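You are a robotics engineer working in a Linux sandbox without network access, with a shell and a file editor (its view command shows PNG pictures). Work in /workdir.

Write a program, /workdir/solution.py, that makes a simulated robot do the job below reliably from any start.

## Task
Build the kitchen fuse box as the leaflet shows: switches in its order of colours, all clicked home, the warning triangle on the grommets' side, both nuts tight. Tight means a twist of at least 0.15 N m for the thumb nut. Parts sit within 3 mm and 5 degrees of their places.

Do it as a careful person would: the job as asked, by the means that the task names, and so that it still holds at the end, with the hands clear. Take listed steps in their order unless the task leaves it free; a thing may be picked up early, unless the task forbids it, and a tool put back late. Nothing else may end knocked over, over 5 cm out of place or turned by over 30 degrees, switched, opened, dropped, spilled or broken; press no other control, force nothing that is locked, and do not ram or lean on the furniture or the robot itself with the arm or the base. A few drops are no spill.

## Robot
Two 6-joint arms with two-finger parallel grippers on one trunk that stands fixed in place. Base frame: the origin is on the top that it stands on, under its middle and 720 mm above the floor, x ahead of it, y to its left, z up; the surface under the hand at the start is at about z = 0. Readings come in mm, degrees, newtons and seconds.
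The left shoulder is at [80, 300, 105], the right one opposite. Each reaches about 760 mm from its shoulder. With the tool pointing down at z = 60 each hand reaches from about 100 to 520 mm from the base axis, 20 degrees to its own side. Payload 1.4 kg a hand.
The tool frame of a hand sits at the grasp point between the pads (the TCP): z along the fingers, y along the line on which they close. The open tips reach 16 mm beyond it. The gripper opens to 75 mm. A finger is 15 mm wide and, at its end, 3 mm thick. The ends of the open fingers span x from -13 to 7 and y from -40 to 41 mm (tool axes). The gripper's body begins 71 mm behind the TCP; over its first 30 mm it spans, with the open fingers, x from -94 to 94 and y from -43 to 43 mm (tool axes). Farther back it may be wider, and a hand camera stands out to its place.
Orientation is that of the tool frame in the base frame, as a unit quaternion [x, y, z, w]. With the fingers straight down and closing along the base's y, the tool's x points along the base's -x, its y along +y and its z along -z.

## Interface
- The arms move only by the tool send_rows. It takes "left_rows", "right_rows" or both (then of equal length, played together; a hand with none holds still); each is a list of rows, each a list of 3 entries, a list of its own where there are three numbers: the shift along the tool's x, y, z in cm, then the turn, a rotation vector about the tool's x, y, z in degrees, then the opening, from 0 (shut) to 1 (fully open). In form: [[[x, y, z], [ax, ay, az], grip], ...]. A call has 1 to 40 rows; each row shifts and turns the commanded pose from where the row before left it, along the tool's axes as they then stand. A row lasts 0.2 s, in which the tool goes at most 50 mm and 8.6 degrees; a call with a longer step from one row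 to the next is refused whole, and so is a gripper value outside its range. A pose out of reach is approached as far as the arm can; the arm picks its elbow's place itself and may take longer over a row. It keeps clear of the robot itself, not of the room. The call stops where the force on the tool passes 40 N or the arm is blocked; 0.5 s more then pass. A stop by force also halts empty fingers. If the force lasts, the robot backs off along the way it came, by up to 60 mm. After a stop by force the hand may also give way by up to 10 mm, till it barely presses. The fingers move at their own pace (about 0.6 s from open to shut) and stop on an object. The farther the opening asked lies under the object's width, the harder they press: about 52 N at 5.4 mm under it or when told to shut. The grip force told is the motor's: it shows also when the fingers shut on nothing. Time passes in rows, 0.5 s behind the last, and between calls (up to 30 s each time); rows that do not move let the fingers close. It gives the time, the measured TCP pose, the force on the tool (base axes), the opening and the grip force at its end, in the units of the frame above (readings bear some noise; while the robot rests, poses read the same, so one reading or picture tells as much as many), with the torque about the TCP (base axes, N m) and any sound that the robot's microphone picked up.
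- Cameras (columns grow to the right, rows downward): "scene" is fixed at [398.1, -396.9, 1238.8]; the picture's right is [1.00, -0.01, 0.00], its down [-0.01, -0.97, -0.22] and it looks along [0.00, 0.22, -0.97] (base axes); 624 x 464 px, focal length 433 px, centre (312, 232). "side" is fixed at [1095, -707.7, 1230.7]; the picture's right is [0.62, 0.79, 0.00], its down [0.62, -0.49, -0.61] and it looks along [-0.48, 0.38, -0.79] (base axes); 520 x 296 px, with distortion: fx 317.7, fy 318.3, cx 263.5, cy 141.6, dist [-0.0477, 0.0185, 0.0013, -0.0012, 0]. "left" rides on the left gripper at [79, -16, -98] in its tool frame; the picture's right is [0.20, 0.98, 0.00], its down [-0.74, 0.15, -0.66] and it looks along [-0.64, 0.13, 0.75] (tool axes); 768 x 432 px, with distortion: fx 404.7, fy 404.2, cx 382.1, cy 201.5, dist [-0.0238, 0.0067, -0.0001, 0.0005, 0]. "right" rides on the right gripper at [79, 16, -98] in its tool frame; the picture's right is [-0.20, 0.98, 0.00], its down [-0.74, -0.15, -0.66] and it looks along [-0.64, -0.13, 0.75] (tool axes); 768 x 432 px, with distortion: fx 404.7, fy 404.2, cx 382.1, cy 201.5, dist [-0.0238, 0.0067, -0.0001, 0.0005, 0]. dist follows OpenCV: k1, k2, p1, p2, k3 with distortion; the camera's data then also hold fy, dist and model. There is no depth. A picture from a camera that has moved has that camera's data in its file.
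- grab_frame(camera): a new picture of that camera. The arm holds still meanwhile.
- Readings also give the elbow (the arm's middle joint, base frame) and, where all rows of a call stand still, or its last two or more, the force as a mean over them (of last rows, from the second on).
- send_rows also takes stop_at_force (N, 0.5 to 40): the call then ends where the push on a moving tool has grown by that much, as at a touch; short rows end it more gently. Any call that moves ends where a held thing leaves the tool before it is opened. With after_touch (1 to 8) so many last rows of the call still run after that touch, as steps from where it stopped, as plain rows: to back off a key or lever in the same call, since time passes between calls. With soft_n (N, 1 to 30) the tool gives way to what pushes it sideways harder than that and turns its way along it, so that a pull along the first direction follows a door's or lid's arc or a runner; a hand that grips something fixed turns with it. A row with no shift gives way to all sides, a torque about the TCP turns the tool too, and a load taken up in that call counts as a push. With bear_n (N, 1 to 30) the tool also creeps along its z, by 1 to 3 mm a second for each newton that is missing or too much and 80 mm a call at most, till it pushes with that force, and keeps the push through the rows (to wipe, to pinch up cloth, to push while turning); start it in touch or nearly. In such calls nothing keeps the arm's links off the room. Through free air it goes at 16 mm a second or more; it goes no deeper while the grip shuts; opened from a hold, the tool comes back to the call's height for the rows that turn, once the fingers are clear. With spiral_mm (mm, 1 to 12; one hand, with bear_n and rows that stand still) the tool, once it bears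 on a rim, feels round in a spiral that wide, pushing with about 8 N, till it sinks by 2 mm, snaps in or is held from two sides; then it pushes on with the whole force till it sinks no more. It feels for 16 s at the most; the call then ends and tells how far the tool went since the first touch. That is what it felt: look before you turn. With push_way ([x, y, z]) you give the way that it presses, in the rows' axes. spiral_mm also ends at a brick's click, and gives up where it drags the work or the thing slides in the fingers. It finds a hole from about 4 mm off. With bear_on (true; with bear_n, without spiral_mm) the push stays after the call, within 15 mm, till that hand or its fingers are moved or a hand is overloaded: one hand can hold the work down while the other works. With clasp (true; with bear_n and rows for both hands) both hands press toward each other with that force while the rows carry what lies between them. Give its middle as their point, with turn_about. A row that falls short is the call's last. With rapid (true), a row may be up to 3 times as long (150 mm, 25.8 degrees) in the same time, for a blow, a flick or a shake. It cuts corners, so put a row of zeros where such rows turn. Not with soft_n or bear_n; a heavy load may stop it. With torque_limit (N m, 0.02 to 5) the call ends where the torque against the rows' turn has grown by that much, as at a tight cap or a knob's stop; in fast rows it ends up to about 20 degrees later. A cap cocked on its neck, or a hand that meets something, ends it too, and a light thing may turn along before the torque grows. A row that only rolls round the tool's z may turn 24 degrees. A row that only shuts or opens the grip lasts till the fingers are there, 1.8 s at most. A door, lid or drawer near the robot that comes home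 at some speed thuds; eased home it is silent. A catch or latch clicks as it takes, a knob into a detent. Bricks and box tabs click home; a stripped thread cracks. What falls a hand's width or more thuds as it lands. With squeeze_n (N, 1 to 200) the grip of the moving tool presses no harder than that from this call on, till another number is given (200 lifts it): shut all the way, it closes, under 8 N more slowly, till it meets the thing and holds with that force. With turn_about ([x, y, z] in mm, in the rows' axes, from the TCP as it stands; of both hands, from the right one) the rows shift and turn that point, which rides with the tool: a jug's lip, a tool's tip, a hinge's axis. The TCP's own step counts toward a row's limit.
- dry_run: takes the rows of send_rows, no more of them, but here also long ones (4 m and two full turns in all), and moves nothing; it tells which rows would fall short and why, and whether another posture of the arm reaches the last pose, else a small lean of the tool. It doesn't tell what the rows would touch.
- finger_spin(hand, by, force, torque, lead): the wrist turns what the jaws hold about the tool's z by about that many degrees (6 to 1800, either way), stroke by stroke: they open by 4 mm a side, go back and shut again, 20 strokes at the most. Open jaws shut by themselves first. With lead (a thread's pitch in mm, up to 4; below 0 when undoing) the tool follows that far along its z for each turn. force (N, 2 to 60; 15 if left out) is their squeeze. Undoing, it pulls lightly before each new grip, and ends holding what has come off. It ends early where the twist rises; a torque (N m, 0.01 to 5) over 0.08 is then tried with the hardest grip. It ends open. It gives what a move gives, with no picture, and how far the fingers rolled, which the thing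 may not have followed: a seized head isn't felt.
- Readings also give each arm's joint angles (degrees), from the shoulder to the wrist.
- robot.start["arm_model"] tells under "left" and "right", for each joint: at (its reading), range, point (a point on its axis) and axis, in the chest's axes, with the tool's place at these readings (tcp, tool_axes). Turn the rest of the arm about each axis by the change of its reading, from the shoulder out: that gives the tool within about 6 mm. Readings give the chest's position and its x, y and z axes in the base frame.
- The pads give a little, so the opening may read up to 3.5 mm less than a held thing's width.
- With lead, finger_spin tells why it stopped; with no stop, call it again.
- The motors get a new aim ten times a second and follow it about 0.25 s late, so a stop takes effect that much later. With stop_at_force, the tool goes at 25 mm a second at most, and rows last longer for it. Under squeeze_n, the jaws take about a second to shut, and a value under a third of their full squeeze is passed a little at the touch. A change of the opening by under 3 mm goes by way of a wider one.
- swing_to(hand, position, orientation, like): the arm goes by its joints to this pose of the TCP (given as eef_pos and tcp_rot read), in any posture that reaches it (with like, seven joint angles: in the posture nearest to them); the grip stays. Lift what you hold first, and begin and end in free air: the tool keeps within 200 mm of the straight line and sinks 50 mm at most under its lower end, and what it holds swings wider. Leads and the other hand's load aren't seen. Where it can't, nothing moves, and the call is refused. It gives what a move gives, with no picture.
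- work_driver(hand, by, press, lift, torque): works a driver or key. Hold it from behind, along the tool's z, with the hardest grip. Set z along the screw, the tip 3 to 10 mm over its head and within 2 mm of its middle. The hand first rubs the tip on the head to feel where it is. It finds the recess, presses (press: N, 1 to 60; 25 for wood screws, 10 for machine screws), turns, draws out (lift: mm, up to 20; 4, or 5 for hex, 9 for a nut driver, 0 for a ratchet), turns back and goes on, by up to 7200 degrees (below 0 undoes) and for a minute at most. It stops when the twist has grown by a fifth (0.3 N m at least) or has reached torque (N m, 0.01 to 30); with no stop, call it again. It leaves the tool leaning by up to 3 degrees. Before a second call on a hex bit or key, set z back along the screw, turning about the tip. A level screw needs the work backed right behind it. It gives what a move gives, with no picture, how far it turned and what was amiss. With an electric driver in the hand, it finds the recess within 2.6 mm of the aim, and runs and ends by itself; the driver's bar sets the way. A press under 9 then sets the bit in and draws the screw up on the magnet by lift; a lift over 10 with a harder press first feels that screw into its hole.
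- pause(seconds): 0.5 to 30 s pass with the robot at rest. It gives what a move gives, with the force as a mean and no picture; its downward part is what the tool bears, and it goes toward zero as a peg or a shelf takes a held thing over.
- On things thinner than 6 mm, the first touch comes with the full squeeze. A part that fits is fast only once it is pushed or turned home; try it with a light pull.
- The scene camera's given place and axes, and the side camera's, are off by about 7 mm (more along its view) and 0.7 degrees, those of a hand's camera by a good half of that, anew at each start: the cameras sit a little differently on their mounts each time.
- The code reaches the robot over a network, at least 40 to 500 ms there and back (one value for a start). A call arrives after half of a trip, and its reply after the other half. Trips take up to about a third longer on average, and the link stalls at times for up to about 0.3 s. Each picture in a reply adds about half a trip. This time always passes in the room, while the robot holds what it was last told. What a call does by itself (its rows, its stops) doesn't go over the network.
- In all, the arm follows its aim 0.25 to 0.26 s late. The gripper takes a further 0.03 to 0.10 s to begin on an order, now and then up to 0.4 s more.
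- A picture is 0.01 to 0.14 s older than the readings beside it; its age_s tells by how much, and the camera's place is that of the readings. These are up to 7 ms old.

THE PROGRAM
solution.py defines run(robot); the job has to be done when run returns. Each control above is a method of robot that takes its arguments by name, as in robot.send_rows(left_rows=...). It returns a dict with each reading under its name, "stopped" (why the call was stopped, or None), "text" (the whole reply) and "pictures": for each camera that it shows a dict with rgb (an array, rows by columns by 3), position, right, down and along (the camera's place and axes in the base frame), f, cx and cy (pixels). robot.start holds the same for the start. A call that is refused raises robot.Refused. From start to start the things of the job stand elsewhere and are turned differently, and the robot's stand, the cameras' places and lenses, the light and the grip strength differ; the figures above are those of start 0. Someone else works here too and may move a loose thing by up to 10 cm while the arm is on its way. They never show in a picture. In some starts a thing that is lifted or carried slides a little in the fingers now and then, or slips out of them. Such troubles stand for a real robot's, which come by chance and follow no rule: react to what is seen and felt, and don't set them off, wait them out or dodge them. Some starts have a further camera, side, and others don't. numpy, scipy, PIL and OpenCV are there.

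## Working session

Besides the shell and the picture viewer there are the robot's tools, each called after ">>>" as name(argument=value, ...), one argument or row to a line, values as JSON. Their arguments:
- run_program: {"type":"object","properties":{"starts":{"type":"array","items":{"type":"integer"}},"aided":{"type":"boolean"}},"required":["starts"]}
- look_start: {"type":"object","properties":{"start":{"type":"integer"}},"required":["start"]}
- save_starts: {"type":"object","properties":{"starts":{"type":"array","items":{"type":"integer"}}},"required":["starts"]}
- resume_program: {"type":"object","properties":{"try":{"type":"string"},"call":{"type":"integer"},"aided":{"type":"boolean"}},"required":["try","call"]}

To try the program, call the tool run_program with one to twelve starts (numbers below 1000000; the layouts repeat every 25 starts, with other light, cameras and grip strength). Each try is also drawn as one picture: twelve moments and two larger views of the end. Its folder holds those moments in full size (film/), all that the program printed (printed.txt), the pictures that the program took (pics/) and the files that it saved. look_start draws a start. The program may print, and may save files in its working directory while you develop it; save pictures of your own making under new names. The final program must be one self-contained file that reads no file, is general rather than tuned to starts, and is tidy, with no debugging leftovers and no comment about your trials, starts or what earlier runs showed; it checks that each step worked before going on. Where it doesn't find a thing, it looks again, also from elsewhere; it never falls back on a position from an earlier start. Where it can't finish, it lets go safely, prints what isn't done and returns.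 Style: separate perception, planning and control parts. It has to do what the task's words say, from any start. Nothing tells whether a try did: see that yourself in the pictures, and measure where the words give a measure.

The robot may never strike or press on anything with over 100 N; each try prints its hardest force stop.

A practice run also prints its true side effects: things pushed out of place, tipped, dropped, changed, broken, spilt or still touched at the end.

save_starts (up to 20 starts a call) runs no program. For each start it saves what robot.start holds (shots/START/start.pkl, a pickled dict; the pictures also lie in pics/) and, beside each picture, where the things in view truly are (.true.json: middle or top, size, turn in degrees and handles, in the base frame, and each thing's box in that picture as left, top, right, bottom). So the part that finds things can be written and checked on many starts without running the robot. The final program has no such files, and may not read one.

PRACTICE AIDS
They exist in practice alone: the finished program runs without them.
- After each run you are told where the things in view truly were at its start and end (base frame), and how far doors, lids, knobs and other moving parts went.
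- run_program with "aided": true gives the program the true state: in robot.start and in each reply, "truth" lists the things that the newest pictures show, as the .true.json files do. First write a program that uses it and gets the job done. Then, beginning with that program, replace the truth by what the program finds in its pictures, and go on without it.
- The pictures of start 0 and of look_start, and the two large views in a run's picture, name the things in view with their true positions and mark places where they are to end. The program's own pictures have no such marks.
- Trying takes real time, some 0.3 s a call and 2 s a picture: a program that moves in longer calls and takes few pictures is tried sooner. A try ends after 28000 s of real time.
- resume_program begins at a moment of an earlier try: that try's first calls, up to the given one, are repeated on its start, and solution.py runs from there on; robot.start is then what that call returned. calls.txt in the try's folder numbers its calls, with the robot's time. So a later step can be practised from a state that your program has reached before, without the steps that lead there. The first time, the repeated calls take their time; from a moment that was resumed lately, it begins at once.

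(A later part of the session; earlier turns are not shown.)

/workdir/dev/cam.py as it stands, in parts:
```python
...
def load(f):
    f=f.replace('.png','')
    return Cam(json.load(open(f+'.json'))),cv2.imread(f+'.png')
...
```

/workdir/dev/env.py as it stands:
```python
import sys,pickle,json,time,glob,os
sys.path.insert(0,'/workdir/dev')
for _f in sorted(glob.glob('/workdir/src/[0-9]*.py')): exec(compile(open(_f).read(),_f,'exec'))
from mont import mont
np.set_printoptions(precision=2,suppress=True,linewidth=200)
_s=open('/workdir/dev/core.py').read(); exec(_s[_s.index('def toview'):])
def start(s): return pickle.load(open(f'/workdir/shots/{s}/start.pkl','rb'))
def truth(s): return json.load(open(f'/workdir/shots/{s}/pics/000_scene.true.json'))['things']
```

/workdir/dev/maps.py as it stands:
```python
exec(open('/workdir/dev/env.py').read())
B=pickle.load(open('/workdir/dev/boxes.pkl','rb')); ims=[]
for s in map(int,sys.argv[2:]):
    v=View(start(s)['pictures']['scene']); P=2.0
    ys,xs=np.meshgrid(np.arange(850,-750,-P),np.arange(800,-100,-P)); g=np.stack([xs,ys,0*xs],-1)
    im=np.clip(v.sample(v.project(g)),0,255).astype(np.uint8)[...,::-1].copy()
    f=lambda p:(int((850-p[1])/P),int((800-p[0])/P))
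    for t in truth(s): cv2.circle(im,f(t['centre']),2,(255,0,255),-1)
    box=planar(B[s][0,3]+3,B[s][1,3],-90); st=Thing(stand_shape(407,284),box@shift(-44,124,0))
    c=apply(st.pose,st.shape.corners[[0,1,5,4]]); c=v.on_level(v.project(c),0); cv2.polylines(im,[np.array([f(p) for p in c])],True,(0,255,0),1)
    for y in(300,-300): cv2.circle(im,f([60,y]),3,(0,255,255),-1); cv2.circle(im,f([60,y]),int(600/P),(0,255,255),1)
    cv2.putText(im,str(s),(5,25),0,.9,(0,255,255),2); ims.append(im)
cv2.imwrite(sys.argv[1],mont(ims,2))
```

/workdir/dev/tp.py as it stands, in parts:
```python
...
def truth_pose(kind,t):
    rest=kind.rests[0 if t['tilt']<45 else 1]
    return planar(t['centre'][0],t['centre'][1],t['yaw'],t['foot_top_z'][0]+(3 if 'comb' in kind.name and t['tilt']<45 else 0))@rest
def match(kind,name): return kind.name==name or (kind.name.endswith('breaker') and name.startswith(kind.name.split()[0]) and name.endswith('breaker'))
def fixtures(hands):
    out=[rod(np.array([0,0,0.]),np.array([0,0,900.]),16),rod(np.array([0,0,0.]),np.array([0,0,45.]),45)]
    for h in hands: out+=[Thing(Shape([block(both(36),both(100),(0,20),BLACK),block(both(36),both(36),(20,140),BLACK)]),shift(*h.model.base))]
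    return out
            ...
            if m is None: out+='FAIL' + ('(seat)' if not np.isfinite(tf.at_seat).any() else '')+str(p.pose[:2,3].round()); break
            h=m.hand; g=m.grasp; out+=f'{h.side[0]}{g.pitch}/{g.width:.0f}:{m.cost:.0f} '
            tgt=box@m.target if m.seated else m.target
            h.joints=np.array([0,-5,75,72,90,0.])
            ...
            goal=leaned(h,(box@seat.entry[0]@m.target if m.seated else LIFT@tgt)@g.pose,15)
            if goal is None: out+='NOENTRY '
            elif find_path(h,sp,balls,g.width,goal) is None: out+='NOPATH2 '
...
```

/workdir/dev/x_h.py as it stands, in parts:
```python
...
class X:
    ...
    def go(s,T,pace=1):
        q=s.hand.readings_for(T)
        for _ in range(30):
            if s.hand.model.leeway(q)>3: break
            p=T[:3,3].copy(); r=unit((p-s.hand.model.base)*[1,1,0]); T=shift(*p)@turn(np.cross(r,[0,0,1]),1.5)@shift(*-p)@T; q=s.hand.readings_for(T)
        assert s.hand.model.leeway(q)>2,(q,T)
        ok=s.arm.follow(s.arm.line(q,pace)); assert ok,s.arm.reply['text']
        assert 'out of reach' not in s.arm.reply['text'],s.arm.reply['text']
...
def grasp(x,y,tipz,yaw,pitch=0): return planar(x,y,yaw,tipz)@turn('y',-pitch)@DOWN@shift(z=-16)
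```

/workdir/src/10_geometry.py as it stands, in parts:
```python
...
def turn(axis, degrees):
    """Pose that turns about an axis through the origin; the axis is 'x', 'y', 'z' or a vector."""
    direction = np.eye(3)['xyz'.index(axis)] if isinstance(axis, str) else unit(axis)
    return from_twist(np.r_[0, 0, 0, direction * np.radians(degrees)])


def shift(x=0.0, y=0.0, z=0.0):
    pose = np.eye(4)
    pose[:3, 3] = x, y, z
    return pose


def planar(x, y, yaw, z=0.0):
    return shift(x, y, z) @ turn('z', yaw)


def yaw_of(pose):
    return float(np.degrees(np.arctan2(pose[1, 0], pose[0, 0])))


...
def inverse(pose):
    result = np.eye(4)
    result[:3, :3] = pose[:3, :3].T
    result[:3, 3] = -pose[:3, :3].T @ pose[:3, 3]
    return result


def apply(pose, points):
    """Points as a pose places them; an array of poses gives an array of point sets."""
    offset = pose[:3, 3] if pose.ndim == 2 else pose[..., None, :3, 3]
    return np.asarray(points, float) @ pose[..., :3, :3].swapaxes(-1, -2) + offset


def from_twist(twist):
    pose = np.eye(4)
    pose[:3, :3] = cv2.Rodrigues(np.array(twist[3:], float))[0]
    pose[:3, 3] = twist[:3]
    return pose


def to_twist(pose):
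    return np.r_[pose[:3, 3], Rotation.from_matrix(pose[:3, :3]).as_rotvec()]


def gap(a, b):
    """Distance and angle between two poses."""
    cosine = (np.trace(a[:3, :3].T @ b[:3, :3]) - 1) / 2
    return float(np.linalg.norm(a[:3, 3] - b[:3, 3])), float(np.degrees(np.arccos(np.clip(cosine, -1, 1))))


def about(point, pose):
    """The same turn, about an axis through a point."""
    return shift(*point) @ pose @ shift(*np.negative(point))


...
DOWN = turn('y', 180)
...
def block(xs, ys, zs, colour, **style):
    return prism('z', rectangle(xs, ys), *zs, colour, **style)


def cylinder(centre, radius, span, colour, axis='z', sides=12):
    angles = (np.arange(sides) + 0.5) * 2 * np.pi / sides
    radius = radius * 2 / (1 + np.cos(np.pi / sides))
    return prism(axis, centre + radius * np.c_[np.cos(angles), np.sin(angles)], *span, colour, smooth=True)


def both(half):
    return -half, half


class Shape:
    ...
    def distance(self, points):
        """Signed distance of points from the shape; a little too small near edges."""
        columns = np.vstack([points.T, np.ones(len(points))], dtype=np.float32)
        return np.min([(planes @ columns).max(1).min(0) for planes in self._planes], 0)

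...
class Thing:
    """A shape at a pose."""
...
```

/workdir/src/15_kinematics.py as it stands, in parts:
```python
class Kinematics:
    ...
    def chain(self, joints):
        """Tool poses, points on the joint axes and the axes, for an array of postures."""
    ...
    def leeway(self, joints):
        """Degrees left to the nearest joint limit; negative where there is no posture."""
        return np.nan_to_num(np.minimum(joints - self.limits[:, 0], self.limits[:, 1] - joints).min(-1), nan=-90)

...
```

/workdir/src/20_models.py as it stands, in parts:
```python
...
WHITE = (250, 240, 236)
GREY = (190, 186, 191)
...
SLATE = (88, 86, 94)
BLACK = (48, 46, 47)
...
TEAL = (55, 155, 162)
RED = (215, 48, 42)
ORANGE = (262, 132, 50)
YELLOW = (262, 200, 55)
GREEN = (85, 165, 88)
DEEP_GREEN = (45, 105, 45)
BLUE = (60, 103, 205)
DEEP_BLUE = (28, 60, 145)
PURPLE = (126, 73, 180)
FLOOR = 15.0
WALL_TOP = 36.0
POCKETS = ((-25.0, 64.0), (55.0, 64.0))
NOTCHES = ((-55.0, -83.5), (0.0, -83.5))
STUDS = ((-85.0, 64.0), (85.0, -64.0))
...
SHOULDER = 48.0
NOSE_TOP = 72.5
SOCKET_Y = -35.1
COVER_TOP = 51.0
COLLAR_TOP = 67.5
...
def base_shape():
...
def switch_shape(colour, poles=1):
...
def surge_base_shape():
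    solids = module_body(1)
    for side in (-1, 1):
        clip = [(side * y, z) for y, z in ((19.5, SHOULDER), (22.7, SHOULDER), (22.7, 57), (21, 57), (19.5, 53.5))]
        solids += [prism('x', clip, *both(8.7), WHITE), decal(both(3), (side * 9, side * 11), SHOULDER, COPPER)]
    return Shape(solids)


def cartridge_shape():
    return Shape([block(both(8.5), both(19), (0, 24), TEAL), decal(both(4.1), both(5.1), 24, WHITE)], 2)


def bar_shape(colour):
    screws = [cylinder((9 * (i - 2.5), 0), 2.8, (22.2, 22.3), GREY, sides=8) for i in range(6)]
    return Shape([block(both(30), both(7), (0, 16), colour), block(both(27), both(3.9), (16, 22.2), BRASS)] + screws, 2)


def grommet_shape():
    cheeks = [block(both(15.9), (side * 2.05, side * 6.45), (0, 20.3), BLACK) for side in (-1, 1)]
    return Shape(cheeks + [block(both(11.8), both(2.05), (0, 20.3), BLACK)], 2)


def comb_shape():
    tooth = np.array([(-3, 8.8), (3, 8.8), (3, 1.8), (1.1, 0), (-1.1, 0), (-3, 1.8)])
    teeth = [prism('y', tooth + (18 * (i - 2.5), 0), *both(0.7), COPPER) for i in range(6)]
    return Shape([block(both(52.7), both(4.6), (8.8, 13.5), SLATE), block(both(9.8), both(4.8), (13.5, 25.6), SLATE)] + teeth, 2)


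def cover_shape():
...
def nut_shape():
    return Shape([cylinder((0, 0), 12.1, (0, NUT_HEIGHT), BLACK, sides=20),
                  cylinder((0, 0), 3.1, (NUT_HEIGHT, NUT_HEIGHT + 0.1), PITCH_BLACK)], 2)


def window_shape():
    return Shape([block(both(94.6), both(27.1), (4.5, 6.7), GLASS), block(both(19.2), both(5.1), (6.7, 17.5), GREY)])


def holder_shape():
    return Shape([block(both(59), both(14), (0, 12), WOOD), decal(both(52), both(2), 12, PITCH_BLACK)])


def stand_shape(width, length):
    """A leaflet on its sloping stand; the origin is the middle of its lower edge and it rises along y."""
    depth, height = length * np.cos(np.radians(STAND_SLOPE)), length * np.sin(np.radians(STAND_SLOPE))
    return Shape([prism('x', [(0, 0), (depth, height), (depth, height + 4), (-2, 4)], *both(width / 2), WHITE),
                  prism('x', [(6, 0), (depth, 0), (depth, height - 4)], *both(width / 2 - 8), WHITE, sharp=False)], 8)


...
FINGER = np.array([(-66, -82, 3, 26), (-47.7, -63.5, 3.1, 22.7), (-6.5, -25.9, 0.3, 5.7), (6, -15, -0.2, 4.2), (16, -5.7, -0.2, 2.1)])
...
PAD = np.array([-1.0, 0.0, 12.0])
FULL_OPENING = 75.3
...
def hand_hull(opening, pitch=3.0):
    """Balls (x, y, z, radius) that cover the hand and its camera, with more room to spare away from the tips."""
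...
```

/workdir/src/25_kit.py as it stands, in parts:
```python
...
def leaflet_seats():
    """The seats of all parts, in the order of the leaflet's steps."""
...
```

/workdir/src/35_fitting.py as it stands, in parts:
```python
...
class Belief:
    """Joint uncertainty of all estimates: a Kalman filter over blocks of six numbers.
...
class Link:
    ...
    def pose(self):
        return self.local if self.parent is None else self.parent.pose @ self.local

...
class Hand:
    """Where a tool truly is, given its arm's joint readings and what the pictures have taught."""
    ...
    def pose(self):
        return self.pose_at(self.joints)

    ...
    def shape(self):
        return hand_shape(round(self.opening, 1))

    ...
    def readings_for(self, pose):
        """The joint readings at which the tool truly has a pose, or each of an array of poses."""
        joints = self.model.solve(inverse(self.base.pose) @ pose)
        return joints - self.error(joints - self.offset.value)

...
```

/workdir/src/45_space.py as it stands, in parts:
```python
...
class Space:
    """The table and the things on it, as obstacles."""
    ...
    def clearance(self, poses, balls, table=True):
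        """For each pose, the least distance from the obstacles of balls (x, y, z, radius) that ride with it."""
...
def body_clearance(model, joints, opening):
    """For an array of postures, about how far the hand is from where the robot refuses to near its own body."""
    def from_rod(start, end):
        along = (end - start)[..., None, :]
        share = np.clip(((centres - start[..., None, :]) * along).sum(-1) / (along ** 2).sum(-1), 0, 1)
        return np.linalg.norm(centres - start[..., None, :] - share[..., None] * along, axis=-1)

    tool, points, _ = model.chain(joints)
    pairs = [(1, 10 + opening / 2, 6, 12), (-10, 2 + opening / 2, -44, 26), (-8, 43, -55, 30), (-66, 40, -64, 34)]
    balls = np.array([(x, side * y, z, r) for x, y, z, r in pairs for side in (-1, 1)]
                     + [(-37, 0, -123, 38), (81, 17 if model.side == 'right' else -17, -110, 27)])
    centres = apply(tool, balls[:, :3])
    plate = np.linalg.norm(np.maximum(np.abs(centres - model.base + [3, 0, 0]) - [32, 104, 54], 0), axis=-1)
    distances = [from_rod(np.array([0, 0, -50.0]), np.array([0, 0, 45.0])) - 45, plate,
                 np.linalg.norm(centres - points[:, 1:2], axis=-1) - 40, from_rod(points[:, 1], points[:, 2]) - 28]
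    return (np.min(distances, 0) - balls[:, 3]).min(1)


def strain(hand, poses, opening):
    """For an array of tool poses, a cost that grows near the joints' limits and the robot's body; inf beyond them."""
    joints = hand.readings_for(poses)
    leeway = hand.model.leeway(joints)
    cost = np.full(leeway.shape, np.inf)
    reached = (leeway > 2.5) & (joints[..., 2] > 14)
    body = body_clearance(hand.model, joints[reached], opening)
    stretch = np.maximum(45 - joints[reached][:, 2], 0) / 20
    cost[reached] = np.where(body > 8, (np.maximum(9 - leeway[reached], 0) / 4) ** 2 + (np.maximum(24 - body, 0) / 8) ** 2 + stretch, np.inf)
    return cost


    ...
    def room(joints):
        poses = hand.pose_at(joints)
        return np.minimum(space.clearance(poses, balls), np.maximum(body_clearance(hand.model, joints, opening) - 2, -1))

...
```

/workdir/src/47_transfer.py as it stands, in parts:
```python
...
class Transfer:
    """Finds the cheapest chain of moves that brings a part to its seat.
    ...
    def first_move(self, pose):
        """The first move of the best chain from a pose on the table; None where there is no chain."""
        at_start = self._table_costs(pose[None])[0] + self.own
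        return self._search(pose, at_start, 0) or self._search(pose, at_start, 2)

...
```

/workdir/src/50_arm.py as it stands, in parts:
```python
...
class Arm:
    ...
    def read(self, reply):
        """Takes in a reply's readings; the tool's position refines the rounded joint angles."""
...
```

```bash
cd /workdir; cat > dev/tdiag.py <<'EOF'
__name__='x'; exec(open('/workdir/dev/tp.py').read())
seats0=leaflet_seats(); B=pickle.load(open('/workdir/dev/boxes.pkl','rb'))
for arg in sys.argv[1:]:
    s,k=map(int,arg.split(':'))
    st=start(s); b=Belief(); hands=[Hand(b,st,k_) for k_ in('left','right')]; box=planar(B[s][0,3]+3,B[s][1,3],-90)
    fix=fixtures(hands)+[Thing(base_shape(),box),Thing(stand_shape(407,284),box@shift(-44,150,0)),Thing(holder_shape(),box@shift(-265,-62,0))]
    loose=[]; tr=list(truth(s))
    for i,seat in enumerate(seats0):
        t=next((t for t in tr if match(seat.kind,t['name'])),None)
        if t: tr.remove(t); loose.append(Thing(seat.kind.shape,truth_pose(seat.kind,t) if i>=k else box@seat.pose))
        else: loose.append(Thing(seat.kind.shape,planar(2000,0,0)))
    p=loose[k]; seat=seats0[k]; sp=Space(fix+[o for o in loose if o is not p]); tf=Transfer(hands,sp,box,seat)
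    print('==',s,seat.kind.name,p.pose[:3,3],yaw_of(p.pose),'seat ok',np.isfinite(tf.at_seat).any(0).sum())
    rows=[]
    for h,g in tf.holds:
        T=p.pose@g.pose; Q=h.readings_for(np.array([T,T@BACK,LIFT@T])); lee=h.model.leeway(Q)
        if lee[0]<0: continue
        body=body_clearance(h.model,np.nan_to_num(Q),g.wide); H=hand_hull(g.wide); low=(apply(T,H[:,:3])[:,2]-H[:,3]).min(); room=sp.clearance(np.array([T,T@BACK,LIFT@T]),H,False)
        rows.append((min(lee.min()-2.5,0)+min(body.min()-8,0)/3+min(low-.4,0)+min(room.min()-.4,0)/2+min(Q[:,2].min()-14,0),h.side,g.pitch,g.width,Q[0].round(),lee.round(),body.round(),round(low,1),room.round()))
    for r in sorted(rows,key=lambda r:-np.nan_to_num(r[0],nan=-99))[:3]: print('  ',round(r[0],1),*r[1:])
    m=tf.first_move(p.pose); print('  ->',m and (m.hand.side,m.grasp.pitch,m.cost))
EOF
export OMP_NUM_THREADS=1 OPENBLAS_NUM_THREADS=1; python3 dev/tdiag.py 3:1 5:2 5:3 8:0 8:12 8:14 10:14 11:4 14:1 14:12 16:0 17:12 18:5 18:12 19:5 19:12 19:14 20:4 20:5 20:12 24:12 4:15 4:16
```

```text
== 3 green earth bar [158. 301.   0.] -166.0 seat ok 78
   -1.6 right 45 60 [ 77.  51.  64.  24.  71. -20.] [62. 64. 60.] [164. 156. 164.] 4.1 [-3.  2. -3.]
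   -1.6 right 45 60 [ 77.  51.  64.  23.  71. -20.] [62. 64. 60.] [164. 156. 164.] 0.6 [-3.  2. -3.]
   -2.1 left -33 60 [ 45.   3. 143.  63. 107. -27.] [25. 18. 22.] [8. 9. 2.] 2.1 [2. 8. 3.]
  -> None
== 5 cable grommet [ 155. -316.    0.] -93.0 seat ok 152
   -4.6 right -45 31.8 [ -5.  25. 125.  75.  92.  -2.] [13.  7. 11.] [18. 27. 16.] 3.2 [-9. -6. -7.]
   -4.8 right -33 31.8 [ -6.  12. 131.  69.  91.  -2.] [19. 12. 16.] [ 6. 16.  6.] 7.1 [-8.  4. -1.]
   -4.8 right -33 31.8 [ -6.  13. 132.  68.  91.  -2.] [20. 13. 17.] [ 6. 16.  6.] 4.1 [-8.  2. -2.]
  -> None
== 5 cable grommet [ 103. -417.    0.] 88.0 seat ok 138
   -1.1 right -33 31.8 [-35.   8. 136.  65. 107. -28.] [23. 16. 20.] [ 5. 20.  5.] 7.1 [ 0. 17.  4.]
   -1.1 right -33 31.8 [-35.   9. 136.  64. 107. -28.] [24. 17. 21.] [ 5. 20.  5.] 4.1 [ 0. 15.  2.]
   -1.5 right -22 31.8 [-39.  -4. 140.  62. 103. -35.] [26. 19. 23.] [ 4. 14.  4.] 7.5 [ 0. 16.  3.]
  -> None
== 8 blue neutral bar [160. 296.   0.] 76.0 seat ok 60
   -0.0 right 33 14 [81. 61. 39. 47. 93.  4.] [37. 41. 33.] [131. 122. 133.] 5.1 [0. 1. 0.]
   -2.8 left -33 14 [-43.   2. 143.  64.  73.  28.] [24. 17. 21.] [ 5.  7. -0.] 6.1 [ 1. 18. 10.]
   -4.1 left -33 60 [  9.  13. 131.  69.  93.  -4.] [19. 12. 16.] [ 7. 17.  7.] 5.6 [-7.  2. -3.]
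  -> None
== 8 busbar comb [526.33 591.78   4.8 ] 3.0000000000000004 seat ok 160
   -6.6 left 78 19.6 [ -22.   61.   39.   76.  101. -109.] [9. 5. 9.] [212. 191. 203.] 1.9 [-13.   8.  -4.]
   -7.1 left 78 19.6 [ -22.   61.   40.   75.  101. -109.] [9. 6. 9.] [213. 193. 204.] -0.1 [-13.   7.  -6.]
   -9.1 left 78 19.6 [ -22.   61.   40.   75.  101. -109.] [9. 7. 9.] [215. 195. 206.] -2.1 [-13.   5.  -8.]
  -> None
== 8 fuse box cover [567. -92.   0.] -87.0 seat ok 66
   nan right -45 54.4 [ 3. 69. 27. 83. 45. 90.] [  5. -90.  -1.] [192. 252. 177.] 50.2 [30. 30. 30.]
  -> None
== 10 fuse box cover [ 509. -539.    0.] 69.0 seat ok 62
   nan right -33 54.4 [-19.  65.  30.  87. 123. -87.] [  1. -90.  -5.] [183. 275. 167.] 54.1 [30. 30. 30.]
  -> None
== 11 red main switch [655. 561.   0.] -109.0 seat ok 162
   -0.2 left 66 45 [-13.  62.  41.  26. 141.  33.] [37. 35. 36.] [271. 271. 269.] 8.5 [22. -0. 16.]
   -0.2 left 66 45 [-13.  62.  42.  25. 141.  33.] [37. 35. 37.] [272. 272. 270.] 3.5 [22. -0. 16.]
   -1.4 left 66 45 [-13.  62.  42.  26. 141.  33.] [37. 35. 37.] [272. 271. 269.] 8.5 [22. -2. 14.]
  -> None
== 14 green earth bar [275. 396.   0.] 16.0 seat ok 82
   -0.7 left 12 60 [-23.  -3. 130.  54.  78. -97.] [21. 20. 21.] [100. 101. 100.] 6.2 [-1.  5.  1.]
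   -0.8 left -12 60 [ -5.  -1. 132.  51. 102. -79.] [37. 30. 34.] [104. 101. 102.] 6.6 [-1.  5.  1.]
   -1.0 left 12 60 [-25.  -4. 131.  51. 102.  81.] [37. 30. 34.] [104. 101. 102.] 6.2 [-2.  5.  0.]
  -> None
== 14 busbar comb [ 41.41 475.95   4.8 ] 21.0 seat ok 186
   -16.7 left -78 19.6 [-94. -26. 148.  46.  93.  16.] [27. 32. 29.] [-5.  0. -3.] 1.5 [-19. -24. -19.]
   -26.2 left -66 19.6 [-89. -41. 156.  42.  99.  20.] [19. 24. 22.] [ -8. -12. -11.] 0.5 [-36. -39. -36.]
   -27.7 left -58 19.6 [-84. -51. 161.  41. 104.  23.] [14. 19. 17.] [-14. -10.  -7.] -0.0 [-40. -34. -40.]
  -> None
== 16 blue neutral bar [139. 260.   0.] 84.0 seat ok 58
   -4.9 left -33 60 [ 14.  10. 134.  68.  85.   7.] [20. 13. 17.] [12. 21. 12.] 5.6 [-9. 10.  2.]
   -4.9 right 45 14 [82. 38. 87. 10. 88. -2.] [78. 77. 76.] [88. 73. 88.] 4.6 [-9. 10. -9.]
   -5.1 right 33 14 [82. 47. 65. 35. 89. -2.] [53. 51. 51.] [97. 90. 99.] 5.1 [-10.  -4. -10.]
  -> None
== 17 busbar comb [168.6  185.59   4.8 ] -115.0 seat ok 244
   -14.6 left -78 19.6 [ 49. -31. 150.  49.  95.  24.] [25. 30. 27.] [-0.  7.  2.] 1.5 [-21. -23. -21.]
   -18.0 left -66 19.6 [ 57. -45. 157.  48. 103.  30.] [18. 23. 21.] [ 2.  2. -0.] 0.5 [-28. -30. -28.]
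   -19.8 left -66 19.6 [ 57. -45. 157.  47. 103.  30.] [18. 23. 20.] [2. 2. 0.] -1.5 [-28. -30. -28.]
  -> None
== 18 surge protector base [587. 502.   0.] -177.0 seat ok 58
  -> None
== 18 busbar comb [185.68 232.22   4.8 ] -98.0 seat ok 258
   -20.9 left -78 19.6 [ 31. -35. 152.  52.  95.  23.] [23. 28. 25.] [-7.  2. -5.] 1.5 [-31. -32. -31.]
   -21.5 left -66 19.6 [ 40. -51. 158.  52. 103.  30.] [17. 22. 20.] [-1. -6. -3.] 0.5 [-33. -29. -33.]
   -23.3 left -66 19.6 [ 40. -51. 159.  52. 103.  30.] [16. 22. 19.] [ 0. -6. -3.] -1.5 [-33. -29. -33.]
  -> None
== 19 surge protector base [566. 589.   0.] 20.0 seat ok 61
  -> None
== 19 busbar comb [441.23 454.11   4.8 ] 94.0 seat ok 174
   0.0 left 90 19.6 [-20.  50.  57.  73.  90. -16.] [15.  9. 13.] [139. 119. 131.] 2.8 [ 2. 24. 11.]
   -0.0 left 90 19.6 [-20.  50.  58.  72.  90. -16.] [16.  9. 13.] [140. 121. 132.] 0.8 [ 0. 22.  9.]
   -2.1 left 90 19.6 [-20.  50.  58.  72.  90. -16.] [16. 10. 14.] [142. 122. 134.] -1.2 [-1. 21.  7.]
  -> ('left', 90, 12.864261584690894)
== 19 fuse box cover [588. -92.   0.] 97.0 seat ok 67
  -> None
== 20 red main switch [603. 598.   0.] 103.0 seat ok 151
   -8.0 left 45 35.4 [-32.  48.  58.  31.  77. -14.] [56. 57. 54.] [261. 261. 255.] 54.6 [-16.  -3.  -4.]
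   -9.1 left 45 35.4 [-32.  51.  57.  28.  77. -13.] [55. 60. 53.] [267. 268. 261.] 32.6 [ -7. -18.  -7.]
   -13.0 left 55 35.4 [-33.  40.  78.   8.  74. -12.] [72. 71. 72.] [295. 295. 293.] 30.9 [-17. -26. -17.]
  -> None
== 20 surge protector base [ 10.54 490.15   8.7 ] -81.0 seat ok 58
   -36.7 left -45 45.4 [-123.  -82.  168.   52.   74.  -17.] [6. 5. 8.] [-27. -24. -27.] 1.3 [-40. -43. -50.]
   -37.1 left -45 45.4 [-123.  -82.  168.   52.   74.  -17.] [6. 4. 7.] [-27. -27. -27.] -1.2 [-40. -43. -47.]
   -37.9 left -45 45.4 [-123.  -82.  167.   52.   74.  -17.] [6. 5. 8.] [-27. -22. -27.] 3.8 [-40. -43. -52.]
  -> None
== 20 busbar comb [115.99 163.7    4.8 ] 152.0 seat ok 256
   -6.0 left -78 19.6 [ 62. -31. 150.  54.  80. -55.] [25. 26. 27.] [-10.   2.   2.] 1.5 [ 8. 14. 10.]
   -6.3 left -66 19.6 [ 47. -36. 153.  55.  67. -70.] [22. 24. 24.] [-11.  -8.   0.] 0.5 [2. 5. 2.]
   -7.7 left -51 19.6 [ 24. -32. 155.  60.  51. -95.] [20. 12. 22.] [-11. -11.  -3.] -0.4 [-0.  7. -0.]
  -> None
== 24 busbar comb [  4.21 130.69   4.8 ] -24.000000000000004 seat ok 280
   -4.7 right -78 19.6 [99. 33. 86. 51. 96. 32.] [37. 32. 34.] [20. 28. 25.] 1.5 [-9. -7. -9.]
   -8.2 right -66 19.6 [102.  24. 101.  36. 104.  33.] [52. 48. 50.] [ 7.  9. 12.] 0.5 [ -8. -15.  -8.]
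   -10.3 right -66 19.6 [102.  24. 101.  35. 104.  33.] [53. 48. 50.] [ 7.  8. 11.] -1.5 [ -8. -15.  -8.]
  -> None
== 4 thumb nut [2000.    0.    0.] 0.0 seat ok 0
  -> None
== 4 thumb nut [2000.    0.    0.] 0.0 seat ok 36
  -> None
```

```bash
cd /workdir
cat > src/25_kit.py <<'EOF'

# ======================================================================================================
# The kit: kinds of parts, how they can be held, and their seats in the leaflet's order
# ======================================================================================================

PITCHES = (0, 11, -11, 22, -22, 33, -33, 45, -45, 55, -55, 66, -66, 78, -78, 90, -90,
           102, -102, 114, -114, 125, -125, 135, -135, 147, -147, 158, -158, 169, -169, 180)


class Grasp:
    """A pose of the tool in a part's frame, with the part's width there and a cost: the lower, the surer.

    A weak grasp lies too far from the part's middle to lift it, but will do to drag it.
    """

    def __init__(self, pose, width, cost=0.0, weak=False):
        self.pose, self.width, self.cost, self.weak = pose, width, cost, weak
        self.back = shift(z=-20)

    @property
    def slant(self):
        """Degrees between the fingers and the part's own way down."""
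        return float(np.degrees(np.arccos(np.clip(-self.pose[2, 2], -1, 1))))

    def opening(self, spare):
        return min(self.width + spare, FULL_OPENING)


def pinches(axis, width, spots, cost=0.0, pitches=PITCHES, weak=False):
    """Grasps that close along an axis with the pads on the spots, from both sides and pitched about that axis."""
    facing = {'x': turn('z', 90), 'y': np.eye(4), 'z': turn('x', 90)}[axis]
    return [Grasp(shift(*spot) @ facing @ turn('z', yaw) @ turn('y', -pitch) @ DOWN @ shift(*-PAD), width, cost, weak)
            for spot in spots for yaw in (0, 180) for pitch in pitches]


class Kind:
    """A kind of part. It may lie on the table turned by any of the tumbles, and looks the same turned by the twins."""

    def __init__(self, name, shape, key, grasps, tumbles=(), twins=(0,), count=1, stands=True):
        self.name, self.shape, self.key, self.count = name, shape, key, count
        self.twins = [turn('z', angle) for angle in twins]
        self.rests = [self._resting(rotation) for rotation in [np.eye(4)] + [turn(*tumble) for tumble in tumbles]]
        self.steady = self.rests if stands else self.rests[1:]
        self._grasps = grasps

    def _resting(self, rotation):
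        middle, corners = apply(rotation, self.shape.middle), apply(rotation, self.shape.corners)
        return shift(-middle[0], -middle[1], -corners[:, 2].min()) @ rotation

    def _room(self, pose, opening):
        hull = hand_hull(opening)
        return (self.shape.distance(apply(pose, hull[:, :3])) - hull[:, 3]).min()

    @functools.cached_property
    def grasps(self):
        """The grasps, raised a little where they graze the part or the table, that leave enough of both pads on the part."""
        pad = np.array([(x, 0, z) for z in np.arange(15.5, -6, -1) for x in np.arange(5, np.interp(z, *FINGER.T[:2]), -1)])
        rests = [rest @ twin for rest in self.rests for twin in self.twins[:2]]
        kept = []
        for grasp in self._grasps:
            downward = [rest for rest in rests if (rest @ grasp.pose)[2, 2] < -0.38]
            if not downward:
                continue
            pose, hull = grasp.pose, hand_hull(grasp.opening(5))
            for rest in downward:
                height = (apply(rest @ pose, hull[:, :3])[:, 2] - hull[:, 3]).min()
                if -3.5 < height < 1.5:
                    pose = shift(*rest[2, :3] * (1.5 - height)) @ pose
            raised = (shift(z=rise) @ pose for rise in np.arange(0, 5, 0.7))
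            pose = next((higher for higher in raised if self._room(higher, grasp.opening(5)) > 1.4), None)
            if pose is None:
                continue
            area = min((self.shape.distance(apply(pose, pad + [0, y, 0])) < 0).sum() for y in both(grasp.width / 2 - 1))
            if area > (3 if grasp.cost > 1 else 25):
                kept.append(Grasp(pose, grasp.width, grasp.cost + 60 / max(area, 25), grasp.weak))
                kept[-1].back = next(shift(z=-z) for z in range(20, 120, 6) if self._room(pose @ shift(z=-z), grasp.width / 2) > 7 or z > 110)
        return kept


class Seat:
    """Where a part of a kind belongs in the box, and the offsets from there by which it comes in, farthest first."""

    def __init__(self, kind, pose, entry, way='press'):
        self.kind, self.pose, self.way = kind, pose, way
        self.entry = [shift(*offset) for offset in entry]
        self.part = None


def module_grasps(poles, top):
    sideways = pinches('x', 18 * poles - 0.6, [(0, 10, 62), (0, 0, 40)] if top > 60 else [(0, 0, 38)], 0.5, PITCHES[:13])
    return sideways + pinches('z', SHOULDER, [(0, y, SHOULDER / 2) for y in both(34)], 0.8)


def switch_kind(name, colour, poles):
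    nose = pinches('y', 45, [(x, 0, z) for x in (0, -2.5, 2.5) for z in (68, 63)], 0, PITCHES[:21])
    return Kind(name, switch_shape(colour, poles), colour, nose + module_grasps(poles, NOSE_TOP), [('y', 90), ('y', -90)])


def surge_base_kind():
    clips = pinches('y', 45.4, [(x, 0, 54) for x in (0, -2.5, 2.5)], 0, PITCHES[:21])
    return Kind('surge protector base', surge_base_shape(), WHITE, clips + module_grasps(1, 57), [('y', 90), ('y', -90)])


def bar_kind(name, colour):
    grasps = pinches('y', 14, [(0, 0, 12)]) + pinches('y', 14, [(x, 0, 12) for x in both(20)], 0.7, PITCHES[:9])
    grasps += pinches('x', 60, [(0, 0, 10)], 0.5) + pinches('z', 22.2, [(0, 0, 11.1)], 0.8)
    return Kind(name, bar_shape(colour), colour, grasps, [('x', 90), ('x', 180)], (0, 180))


def grommet_kind():
    grasps = pinches('y', 12.9, [(0, 0, 13)]) + pinches('x', 31.8, [(0, 0, 13)], 0.5) + pinches('z', 20.3, [(0, 0, 10.15)], 0.8)
    return Kind('cable grommet', grommet_shape(), BLACK, grasps, [('x', 90), ('y', 90)], (0, 180), 2)


def comb_kind():
    grasps = pinches('x', 19.6, [(0, 0, 20.5), (0, 0, 22.5)], 0, PITCHES[:23] + (51, -51, 58, -58))
    grasps += pinches('y', 9.6, [(0, 0, 20.5)], 0, PITCHES[:9]) + pinches('z', 13.5, [(x, 0, 6.75) for x in (-45, -27, 27, 45)], 1.5)
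    return Kind('busbar comb', comb_shape(), SLATE, grasps, [('x', 90)], (0, 180), stands=False)


def cartridge_kind():
    grasps = pinches('y', 38, [(x, 0, z) for x in (0, -2, 2) for z in (21, 19)], 0, PITCHES[:7])
    grasps += pinches('y', 38, [(0, 0, 15)]) + pinches('x', 17, [(0, 0, 15)], 0.5) + pinches('z', 24, [(0, 0, 12)], 0.8)
    return Kind('surge cartridge', cartridge_shape(), TEAL, grasps, [('y', 90), ('x', 90), ('x', 180)], (0, 180))


def cover_kind():
    grasps = [grasp for x in (0, -25, 25, -50, 50) for grasp in pinches('y', 54.4, [(x, 0, 60)], (x / 30) ** 2, PITCHES[:11])]
    grasps += pinches('x', 3.4, [(x, 0, 60) for x in both(91.9)], 0, PITCHES[:11], True)
    grasps += pinches('y', 54.4, [(x, 0, 60) for x in both(84)], 0, PITCHES[:11], True)
    return Kind('fuse box cover', cover_shape(), YELLOW, grasps)


def nut_kind():
    grasps = [Grasp(turn('z', angle) @ grasp.pose, grasp.width)
              for angle in range(0, 180, 20) for grasp in pinches('y', 24.2, [(0, 0, 8)], 0, PITCHES[:11])]
    return Kind('thumb nut', nut_shape(), BLACK, grasps, [], range(0, 360, 20), 2)


def window_kind():
    grasps = pinches('y', 10.2, [(0, 0, 13)], 0, PITCHES[:11]) + pinches('x', 38.4, [(0, 0, 13)], 0.5, PITCHES[:11])
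    grasps += pinches('y', 54.2, [(x, 0, 6) for x in both(70)], 0, PITCHES[:11], True)
    return Kind('clear window', window_shape(), GREY, grasps, [], (0, 180))


def leaflet_seats():
    """The seats of all parts, in the order of the leaflet's steps."""
    bars = bar_kind('blue neutral bar', DEEP_BLUE), bar_kind('green earth bar', DEEP_GREEN)
    seats = [Seat(kind, shift(*pocket, FLOOR), [(0, 0, 22), (0, 0, 10)]) for kind, pocket in zip(bars, POCKETS)]
    grommet, nut = grommet_kind(), nut_kind()
    seats += [Seat(grommet, shift(*notch, FLOOR), [(0, 0, 34), (0, 0, 25)]) for notch in NOTCHES]
    row = [switch_kind('red main switch', RED, 2), surge_base_kind(), switch_kind('black leakage switch', BLACK, 2)]
    row += [switch_kind(name + ' breaker', colour, 1) for name, colour in
            (('purple', PURPLE), ('blue', BLUE), ('yellow', YELLOW), ('orange', ORANGE), ('green', GREEN))]
    for kind, x in zip(row, (-72, -45, -18, 9, 27, 45, 63, 81)):
        seats.append(Seat(kind, shift(x, 0, FLOOR), [(12, 0, 42), (2.5, 0, 35)] if x > 60 else [(14, 0, 24), (2.5, 0, 12)], 'abut'))
    seats.append(Seat(comb_kind(), shift(36, SOCKET_Y, FLOOR + SHOULDER - 8.8), [(0, -6, 24), (0, 0, 13)]))
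    seats.append(Seat(cartridge_kind(), shift(-45, 0, FLOOR + SHOULDER), [(0, 0, 38), (0, 0, 28)]))
    seats.append(Seat(cover_kind(), shift(z=WALL_TOP), [(0, 0, 72), (0, 0, 22)]))
    seats += [Seat(nut, shift(*stud, WALL_TOP + COVER_TOP), [(0, 0, 24), (0, 0, 16)], 'screw') for stud in STUDS]
    seats.append(Seat(window_kind(), shift(z=WALL_TOP + COLLAR_TOP - 4.5), [(0, 0, 18), (0, 0, 9)]))
    return seats

EOF
cat > src/47_transfer.py <<'EOF'

# ======================================================================================================
# Planning: which hand takes a part how, and where it is set down on its way
# ======================================================================================================

LIFT = shift(z=10)
SPARES = (13, 7)
LOOSE = 5


class Move:
    """One hand brings a part with one grasp to a target: its seat (in the box's frame) or a place on the table."""

    def __init__(self, hand, grasp, way, target, cost):
        self.hand, self.grasp, self.way, self.target, self.cost = hand, grasp, way, target, cost


def crowding(room, wanted):
    """Cost of having less room than wanted; inf with next to none."""
    return np.where(room > 0.4, 3 * (np.maximum(wanted - room, 0) / wanted) ** 2, np.inf)


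def between(start, end, count):
    """Poses on the straight way from one pose to another, the end among them."""
    rotation = to_twist(inverse(start) @ end) * [0, 0, 0, 1, 1, 1]
    return np.array([shift(*(end - start)[:3, 3] * share) @ start @ from_twist(rotation * share) for share in np.linspace(0, 1, count + 1)[1:]])


def skin_balls(shape, pose=np.eye(4)):
    return np.pad(apply(pose, shape.skin), ((0, 0), (0, 1)))


def fingers_spare(space, pose, grasp):
    """How much wider than the part the fingers best open to take it at a pose, and the cost of the room left."""
    tool = pose @ grasp.pose
    tools = np.array([tool, *between(tool, tool @ grasp.back, 3), LIFT @ tool])
    costs = [crowding(space.clearance(tools, hand_hull(grasp.opening(spare)), False).min(), 7) + (SPARES[0] - spare) / 5 for spare in SPARES]
    return SPARES[np.argmin(costs)], float(min(costs))


def seat_room(space, seat, tool, width):
    """The least room of the fingers on the last stretch into a seat, where the tool has the given pose, and as they let go."""
    tools = np.array([shift(z=rise) @ tool for rise in np.linspace(0, seat.entry[-1][2, 3], 4)])
    return min(space.clearance(tools, hand_hull(opening), False).min() for opening in (width - 2, width + LOOSE))


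class Transfer:
    """Finds the cheapest chain of moves that brings a part to its seat.

    The graph's nodes are holds (a hand and a grasp) and places on the table; room is checked only along chains tried.
    """

    RELAY = 7.0

    def __init__(self, hands, space, box, seat, banned=()):
        self.hands, self.space, self.box, self.seat, self.kind = hands, space, box, seat, seat.kind
        self.holds = [(hand, grasp) for hand in hands for grasp in self.kind.grasps]
        self.tools = np.array([grasp.pose for grasp in self.kind.grasps])
        self.backs = np.array([grasp.back for grasp in self.kind.grasps])
        self.own = np.array([np.inf if hold in banned else hold[1].cost for hold in self.holds])
        self.lifting = self.own + [np.inf if grasp.weak else 0 for _, grasp in self.holds]
        self.seated = [seat.pose @ twin for twin in self.kind.twins]
        self.at_seat = np.array([self._seat_costs(pose) for pose in self.seated])
        self.places, self.at_places = [], np.zeros((0, len(self.holds)))
        self.checked = set()

    def _strain(self, variants, usable):
        """For each hold the worst strain over variants of the tool poses, which are arrays ending in grasps by 4 by 4."""
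        costs = []
        for hand in self.hands:
            cost = np.where(np.broadcast_to(usable, variants[0].shape[:-2]), 0.0, np.inf)
            openings = np.broadcast_to([grasp.opening(SPARES[0]) for grasp in self.kind.grasps], cost.shape)
            for poses in variants:
                alive = np.isfinite(cost)
                cost[alive] = np.maximum(cost[alive], strain(hand, poses[alive], openings[alive]))
            costs.append(cost)
        return np.concatenate(costs, -1)

    def _seat_costs(self, pose):
        variants = [self.box @ offset @ pose @ self.tools for offset in (np.eye(4), self.seat.entry[-1])]
        slants = np.array([grasp.slant for grasp in self.kind.grasps])
        penalty = (slants / (4 if self.seat.way == 'screw' else 60)) ** 2
        return self._strain(variants, slants < 62) + np.tile(penalty, len(self.hands))

    def _table_costs(self, poses):
        """For poses that are alike but for their place and heading on the table, the costs of all holds."""
        tools = poses[:, None] @ self.tools
        hulls = [hand_hull(grasp.opening(SPARES[0])) for grasp in self.kind.grasps]
        heights = np.array([(hull[:, :3] @ tool[2, :3] + tool[2, 3] - hull[:, 3]).min() for tool, hull in zip(tools[0], hulls)])
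        slants = np.degrees(np.arccos(np.clip(-tools[0, :, 2, 2], -1, 1)))
        extra = crowding(heights, 2.5) + (slants / 50) ** 2
        return self._strain([tools, tools @ self.backs, LIFT @ tools], np.isfinite(extra)) + np.tile(extra, len(self.hands))

    def _add_places(self, poses, limit):
        """Adds up to so many of the poses as places, where the part has room."""
        poses = poses[np.random.default_rng(0).permutation(len(poses))[:4 * limit]]
        room = self.space.clearance(poses, skin_balls(self.kind.shape), False)
        chosen = np.flatnonzero(room > 9)[:limit]
        if len(chosen):
            self.places += list(poses[chosen])
            self.at_places = np.vstack([self.at_places, self._table_costs(poses[chosen]) + (Space.FAR - room[chosen, None]) / 20])

    def _add_free_places(self, rests):
        """Places between the arms and in open ground before each, at a number of headings."""
        spots = np.array([(x, y, 0) for x in range(140, 441, 50) for y in range(-560, 561, 40)], float)
        reach = np.min([np.linalg.norm(spots - hand.model.base, axis=1) for hand in self.hands], 0)
        room = self.space.clearance(np.array([shift(*spot) for spot in spots]), np.array([[0, 0, 5, 25.0]]), False)
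        shared, open_ground = (room > 0) & (np.abs(spots[:, 1]) < 130), (room >= Space.FAR) & (spots[:, 1] % 80 == 0)
        spots = spots[(shared | open_ground) & (reach > 150) & (reach < 430)]
        for rest in rests:
            self._add_places(np.array([planar(x, y, yaw) @ rest for x, y, _ in spots for yaw in range(0, 360, 30)]), 300)

    def first_move(self, pose):
        """The first move of the best chain from a pose on the table; None where there is no chain."""
        at_start = self._table_costs(pose[None])[0]
        direct = self._search(pose, at_start + self.lifting, 0)
        if direct and direct.cost < self.RELAY + 3:
            return direct
        upright = pose[2, 2] > 0.9 and self.kind.steady[0] is self.kind.rests[0]
        self._add_free_places(self.kind.steady[:1] if upright else self.kind.steady)
        return self._search(pose, at_start + self.lifting, 3) or self._drag(pose, at_start + self.own)

    def onward_move(self, hand, grasp, seated):
        """Where a hand that holds the part already should take it; to the seat only if seated allows it."""
        self._add_free_places(self.kind.steady)
        holding = np.array([0 if hold == (hand, grasp) else np.inf for hold in self.holds])
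        return self._search(None, holding, 3, 0 if seated else 1)

    def aside_move(self, pose, away_from):
        """A move to a free place well away from a point."""
        self._add_free_places([rest for rest in self.kind.steady if rest[2, :3] @ pose[2, :3] > 0.9])
        far = np.linalg.norm(np.array(self.places)[:, :2, 3] - away_from[:2], axis=1) > 260
        self.at_places[~far] = np.inf
        return self._search(pose, self._table_costs(pose[None])[0] + self.lifting, 3, 1)

    def _drag(self, pose, at_start):
        """A short slide over the table to a place from which a chain goes on."""
        first = len(self.places)
        steps = [planar(x, y, 0) @ about(pose[:3, 3], turn('z', yaw)) @ pose for yaw in (0, -25, 25, -50, 50)
                 for x, y in itertools.product(range(-150, 151, 30), repeat=2)]
        self._add_places(np.array(steps), 400)
        balls = skin_balls(self.kind.shape)
        least = min(5, self.space.clearance(pose[None], balls, False)[0] - 1)
        barred = np.zeros(self.at_places.shape)
        barred[:first] = np.inf
        barred[first:] += np.array([[sum(gap(pose, place)) / 60] for place in self.places[first:]]).reshape(-1, 1)
        for _ in range(300):
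            move = self._search(pose, at_start, 3, 1, barred)
            if move is None:
                return None
            index, hold = next(i for i, place in enumerate(self.places) if place is move.target), self.holds.index((move.hand, move.grasp))
            poses = between(pose, move.target, 16)
            tools = poses @ move.grasp.pose
            if self.space.clearance(poses, balls, False).min() < least:
                barred[index] = np.inf
            elif self.space.clearance(tools, hand_hull(move.grasp.width), False).min() < 2 or np.isinf(strain(move.hand, tools, move.grasp.width)).any():
                barred[index, hold] = np.inf
            else:
                return Move(move.hand, move.grasp, 'drag', move.target, move.cost)
        return None

    def _search(self, pose, at_start, most, least=0, first_leg=0.0):
        """The first move of the cheapest chain with so many stops at most and least; first_leg adds to the first stop's costs."""
        count, at_start, started = len(self.tools), at_start.copy(), set()
        for _ in range(3000):
            total, links = self._cheapest(at_start, most if self.places else 0, least, first_leg)
            if not links:
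                return None
            fresh = [link for link in links if (*link[:2], link[2] % count) not in self.checked | started]
            if not fresh:
                (_, _, hold), (where, index, _) = links[:2]
                return Move(*self.holds[hold], where, (self.seated if where == 'seat' else self.places)[index], total)
            where, index, hold = fresh[0]
            (started if where == 'start' else self.checked).add((where, index, hold % count))
            grasp, alike = self.holds[hold][1], slice(hold % count, None, count)
            if where == 'seat':
                room = seat_room(self.space, self.seat, self.box @ self.seated[index] @ grasp.pose, grasp.width)
                self.at_seat[index, alike] += crowding(room, 3)
            elif where == 'place':
                self.at_places[index, alike] += fingers_spare(self.space, self.places[index], grasp)[1]
            elif pose is not None:
                at_start[alike] += fingers_spare(self.space, pose, grasp)[1]
        return None

    def _cheapest(self, at_start, most, least, first_leg):
        """Total cost and links (where, index, hold) of the cheapest chain; no links where there is none."""
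        onward = self.at_seat.min(0)
        totals, steps = [at_start + onward + (np.inf if least else 0)], []
        for stops in range(most):
            if min(total.min() for total in totals) < (stops + 1) * self.RELAY:
                break
            usable = np.flatnonzero(np.isfinite(onward + self.lifting))
            if not len(usable):
                break
            taking = self.at_places[:, usable] + (onward + self.lifting)[usable]
            leaving = self.at_places + taking.min(1, keepdims=True) + self.RELAY
            steps.append((leaving, usable[taking.argmin(1)]))
            onward = leaving.min(0)
            totals.append(at_start + ((leaving + first_leg).min(0) if np.ndim(first_leg) else onward))
        stops, hold = np.unravel_index(np.argmin(totals), np.shape(totals))
        if np.isinf(totals[stops][hold]):
            return np.inf, []
        total, links = float(totals[stops][hold]), [('start', 0, hold)]
        for leaving, taken in steps[:stops][::-1]:
            place = (leaving[:, hold] + (first_leg[:, hold] if np.ndim(first_leg) and len(links) == 1 else 0)).argmin()
            links += [('place', place, hold), ('place', place, taken[place])]
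            hold = taken[place]
        return total, links + [('seat', self.at_seat[:, hold].argmin(), hold)]

EOF
python3 - <<'EOF'
s=open('src/45_space.py').read()
a=s.index("    pairs = [(1, 10"); b=s.index("    plate = ")
s=s[:a]+'''    # A ball is x, y, z, radius and the share of the opening by which it moves along y.
    pairs = [(1, 10, 6, 12, 0.5), (-10, 2, -44, 26, 0.5), (-8, 43, -55, 30, 0), (-66, 40, -64, 34, 0)]
    balls = np.array([(x, side * y, z, radius, side * share) for x, y, z, radius, share in pairs for side in (-1, 1)]
                     + [(-37, 0, -123, 38, 0), (81, 17 if model.side == 'right' else -17, -110, 27, 0)])
    centres = apply(tool, balls[:, :3]) + (np.reshape(opening, (-1, 1)) * balls[:, 4])[..., None] * tool[:, None, :3, 1]
'''+s[b:]
s=s.replace("body = body_clearance(hand.model, joints[reached], opening)","body = body_clearance(hand.model, joints[reached], np.broadcast_to(opening, cost.shape)[reached])")
open('src/45_space.py','w').write(s)
s=open('dev/tp.py').read()
s=s.replace("block(both(36),both(36),(20,140),BLACK)","cylinder((0,0),26,(20,120),BLACK)").replace("stand_shape(407,284),box@shift(-44,124,0)","stand_shape(425,300),box@shift(-55,150,0)")
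s=s.replace("{g.pitch}","{g.slant:.0f}").replace("g.wide","(g.opening(7))").replace("@BACK","@g.back").replace("m.seated","(m.way=='seat')").replace("out+=f'{h.side[0]}","out+=f'{\"DRAG\"*(m.way==\"drag\")}{h.side[0]}")
s=s.replace("            if goal is None:","            if m.way=='drag': pass\n            elif goal is None:")
open('dev/tp.py','w').write(s)
s=open('dev/tdiag.py').read()
s=s.replace("g.pitch","round(g.slant)").replace("grasp.pitch","grasp.slant").replace("g.wide","(g.opening(7))").replace("@BACK","@g.back").replace("stand_shape(407,284),box@shift(-44,150,0)","stand_shape(425,300),box@shift(-55,150,0)")
open('dev/tdiag.py','w').write(s)
EOF
cat > dev/tpall.sh <<'EOF'
#!/bin/bash
cd /workdir; export OMP_NUM_THREADS=1 OPENBLAS_NUM_THREADS=1
python3 dev/tp.py $1 > /tmp/tp1.txt 2>&1 &
python3 dev/tp.py $2 > /tmp/tp2.txt 2>&1; wait
cat /tmp/tp1.txt /tmp/tp2.txt | grep -v '^{' | python3 -c "
import sys,re
for l in sys.stdin:
    ps=l.strip().split('|'); n=len(re.findall(r'[lr]-?\d+/',l))
    bad=[p for p in ps[1:] if 'FAIL' in p or 'NO' in p or 'DRAG' in p or any(int(c)>15 for c in re.findall(r':(\d+)',p)) or any(int(c)>5 for c in re.findall(r':(\d+)',p)[-1:]) ]
    print(ps[0],n,'|'.join(bad))"
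EOF
chmod +x dev/tpall.sh; dev/tpall.sh "3 5 8 10 11 14 4" "16 17 18 19 20 24"; head -1 /tmp/tp1.txt
```

```text
3 [331.81 214.13] 39s bluba l11/14:3  20  greba FAIL[158. 301.]
5 [ 282.36 -171.75] 32s bluba l0/14:9 r0/14:1  18  cabgr FAIL[ 155. -316.]| cabgr FAIL[ 103. -417.]
8 [310.62 221.19] 42s bluba r33/14:10 l0/14:1  24  blasw l45/35:6 | fusco DRAGr22/3:10 r45/54:2 
10 [ 331.81 -185.87] 30s bluba r11/14:2  21  fusco DRAGr22/3:9 r22/54:1 
11 [331.81 129.36] 28s bluba l0/14:1  19  redsw FAIL[655. 561.]
14 [331.81 200.  ] 40s bluba r33/14:11 l0/14:1  23 
4 [ 353.   -101.11] 28s bluba r11/14:2  21  thunu r11/24:9 
16 [331.81 221.19] 39s bluba r33/14:9 l0/14:1  21 
17 [338.87  21.19] 37s bluba l0/14:1  22 
18 [317.68 120.08] 31s bluba l0/14:1  20 
19 [324.75 214.13] 40s bluba l0/14:1  23  fusco DRAGr45/3:12 r45/54:2 
20 [261.17 171.75] 43s bluba l0/14:1  22  redsw FAIL[603. 598.]| surba l90/48:19 l55/45:10 l0/45:1 
24 [275.3  -70.64] 30s bluba l0/14:2  21 
{'blue neutral bar': 204, 'green earth bar': 204, 'cable grommet': 172, 'red main switch': 306, 'surge protector base': 166, 'black leakage switch': 306, 'purple breaker': 326, 'blue breaker': 326, 'yellow breaker': 326, 'orange breaker': 326, 'green breaker': 326, 'busbar comb': 276, 'surge cartridge': 276, 'fuse box cover': 156, 'thumb nut': 198, 'clear window': 70} 6.683660507202148
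```

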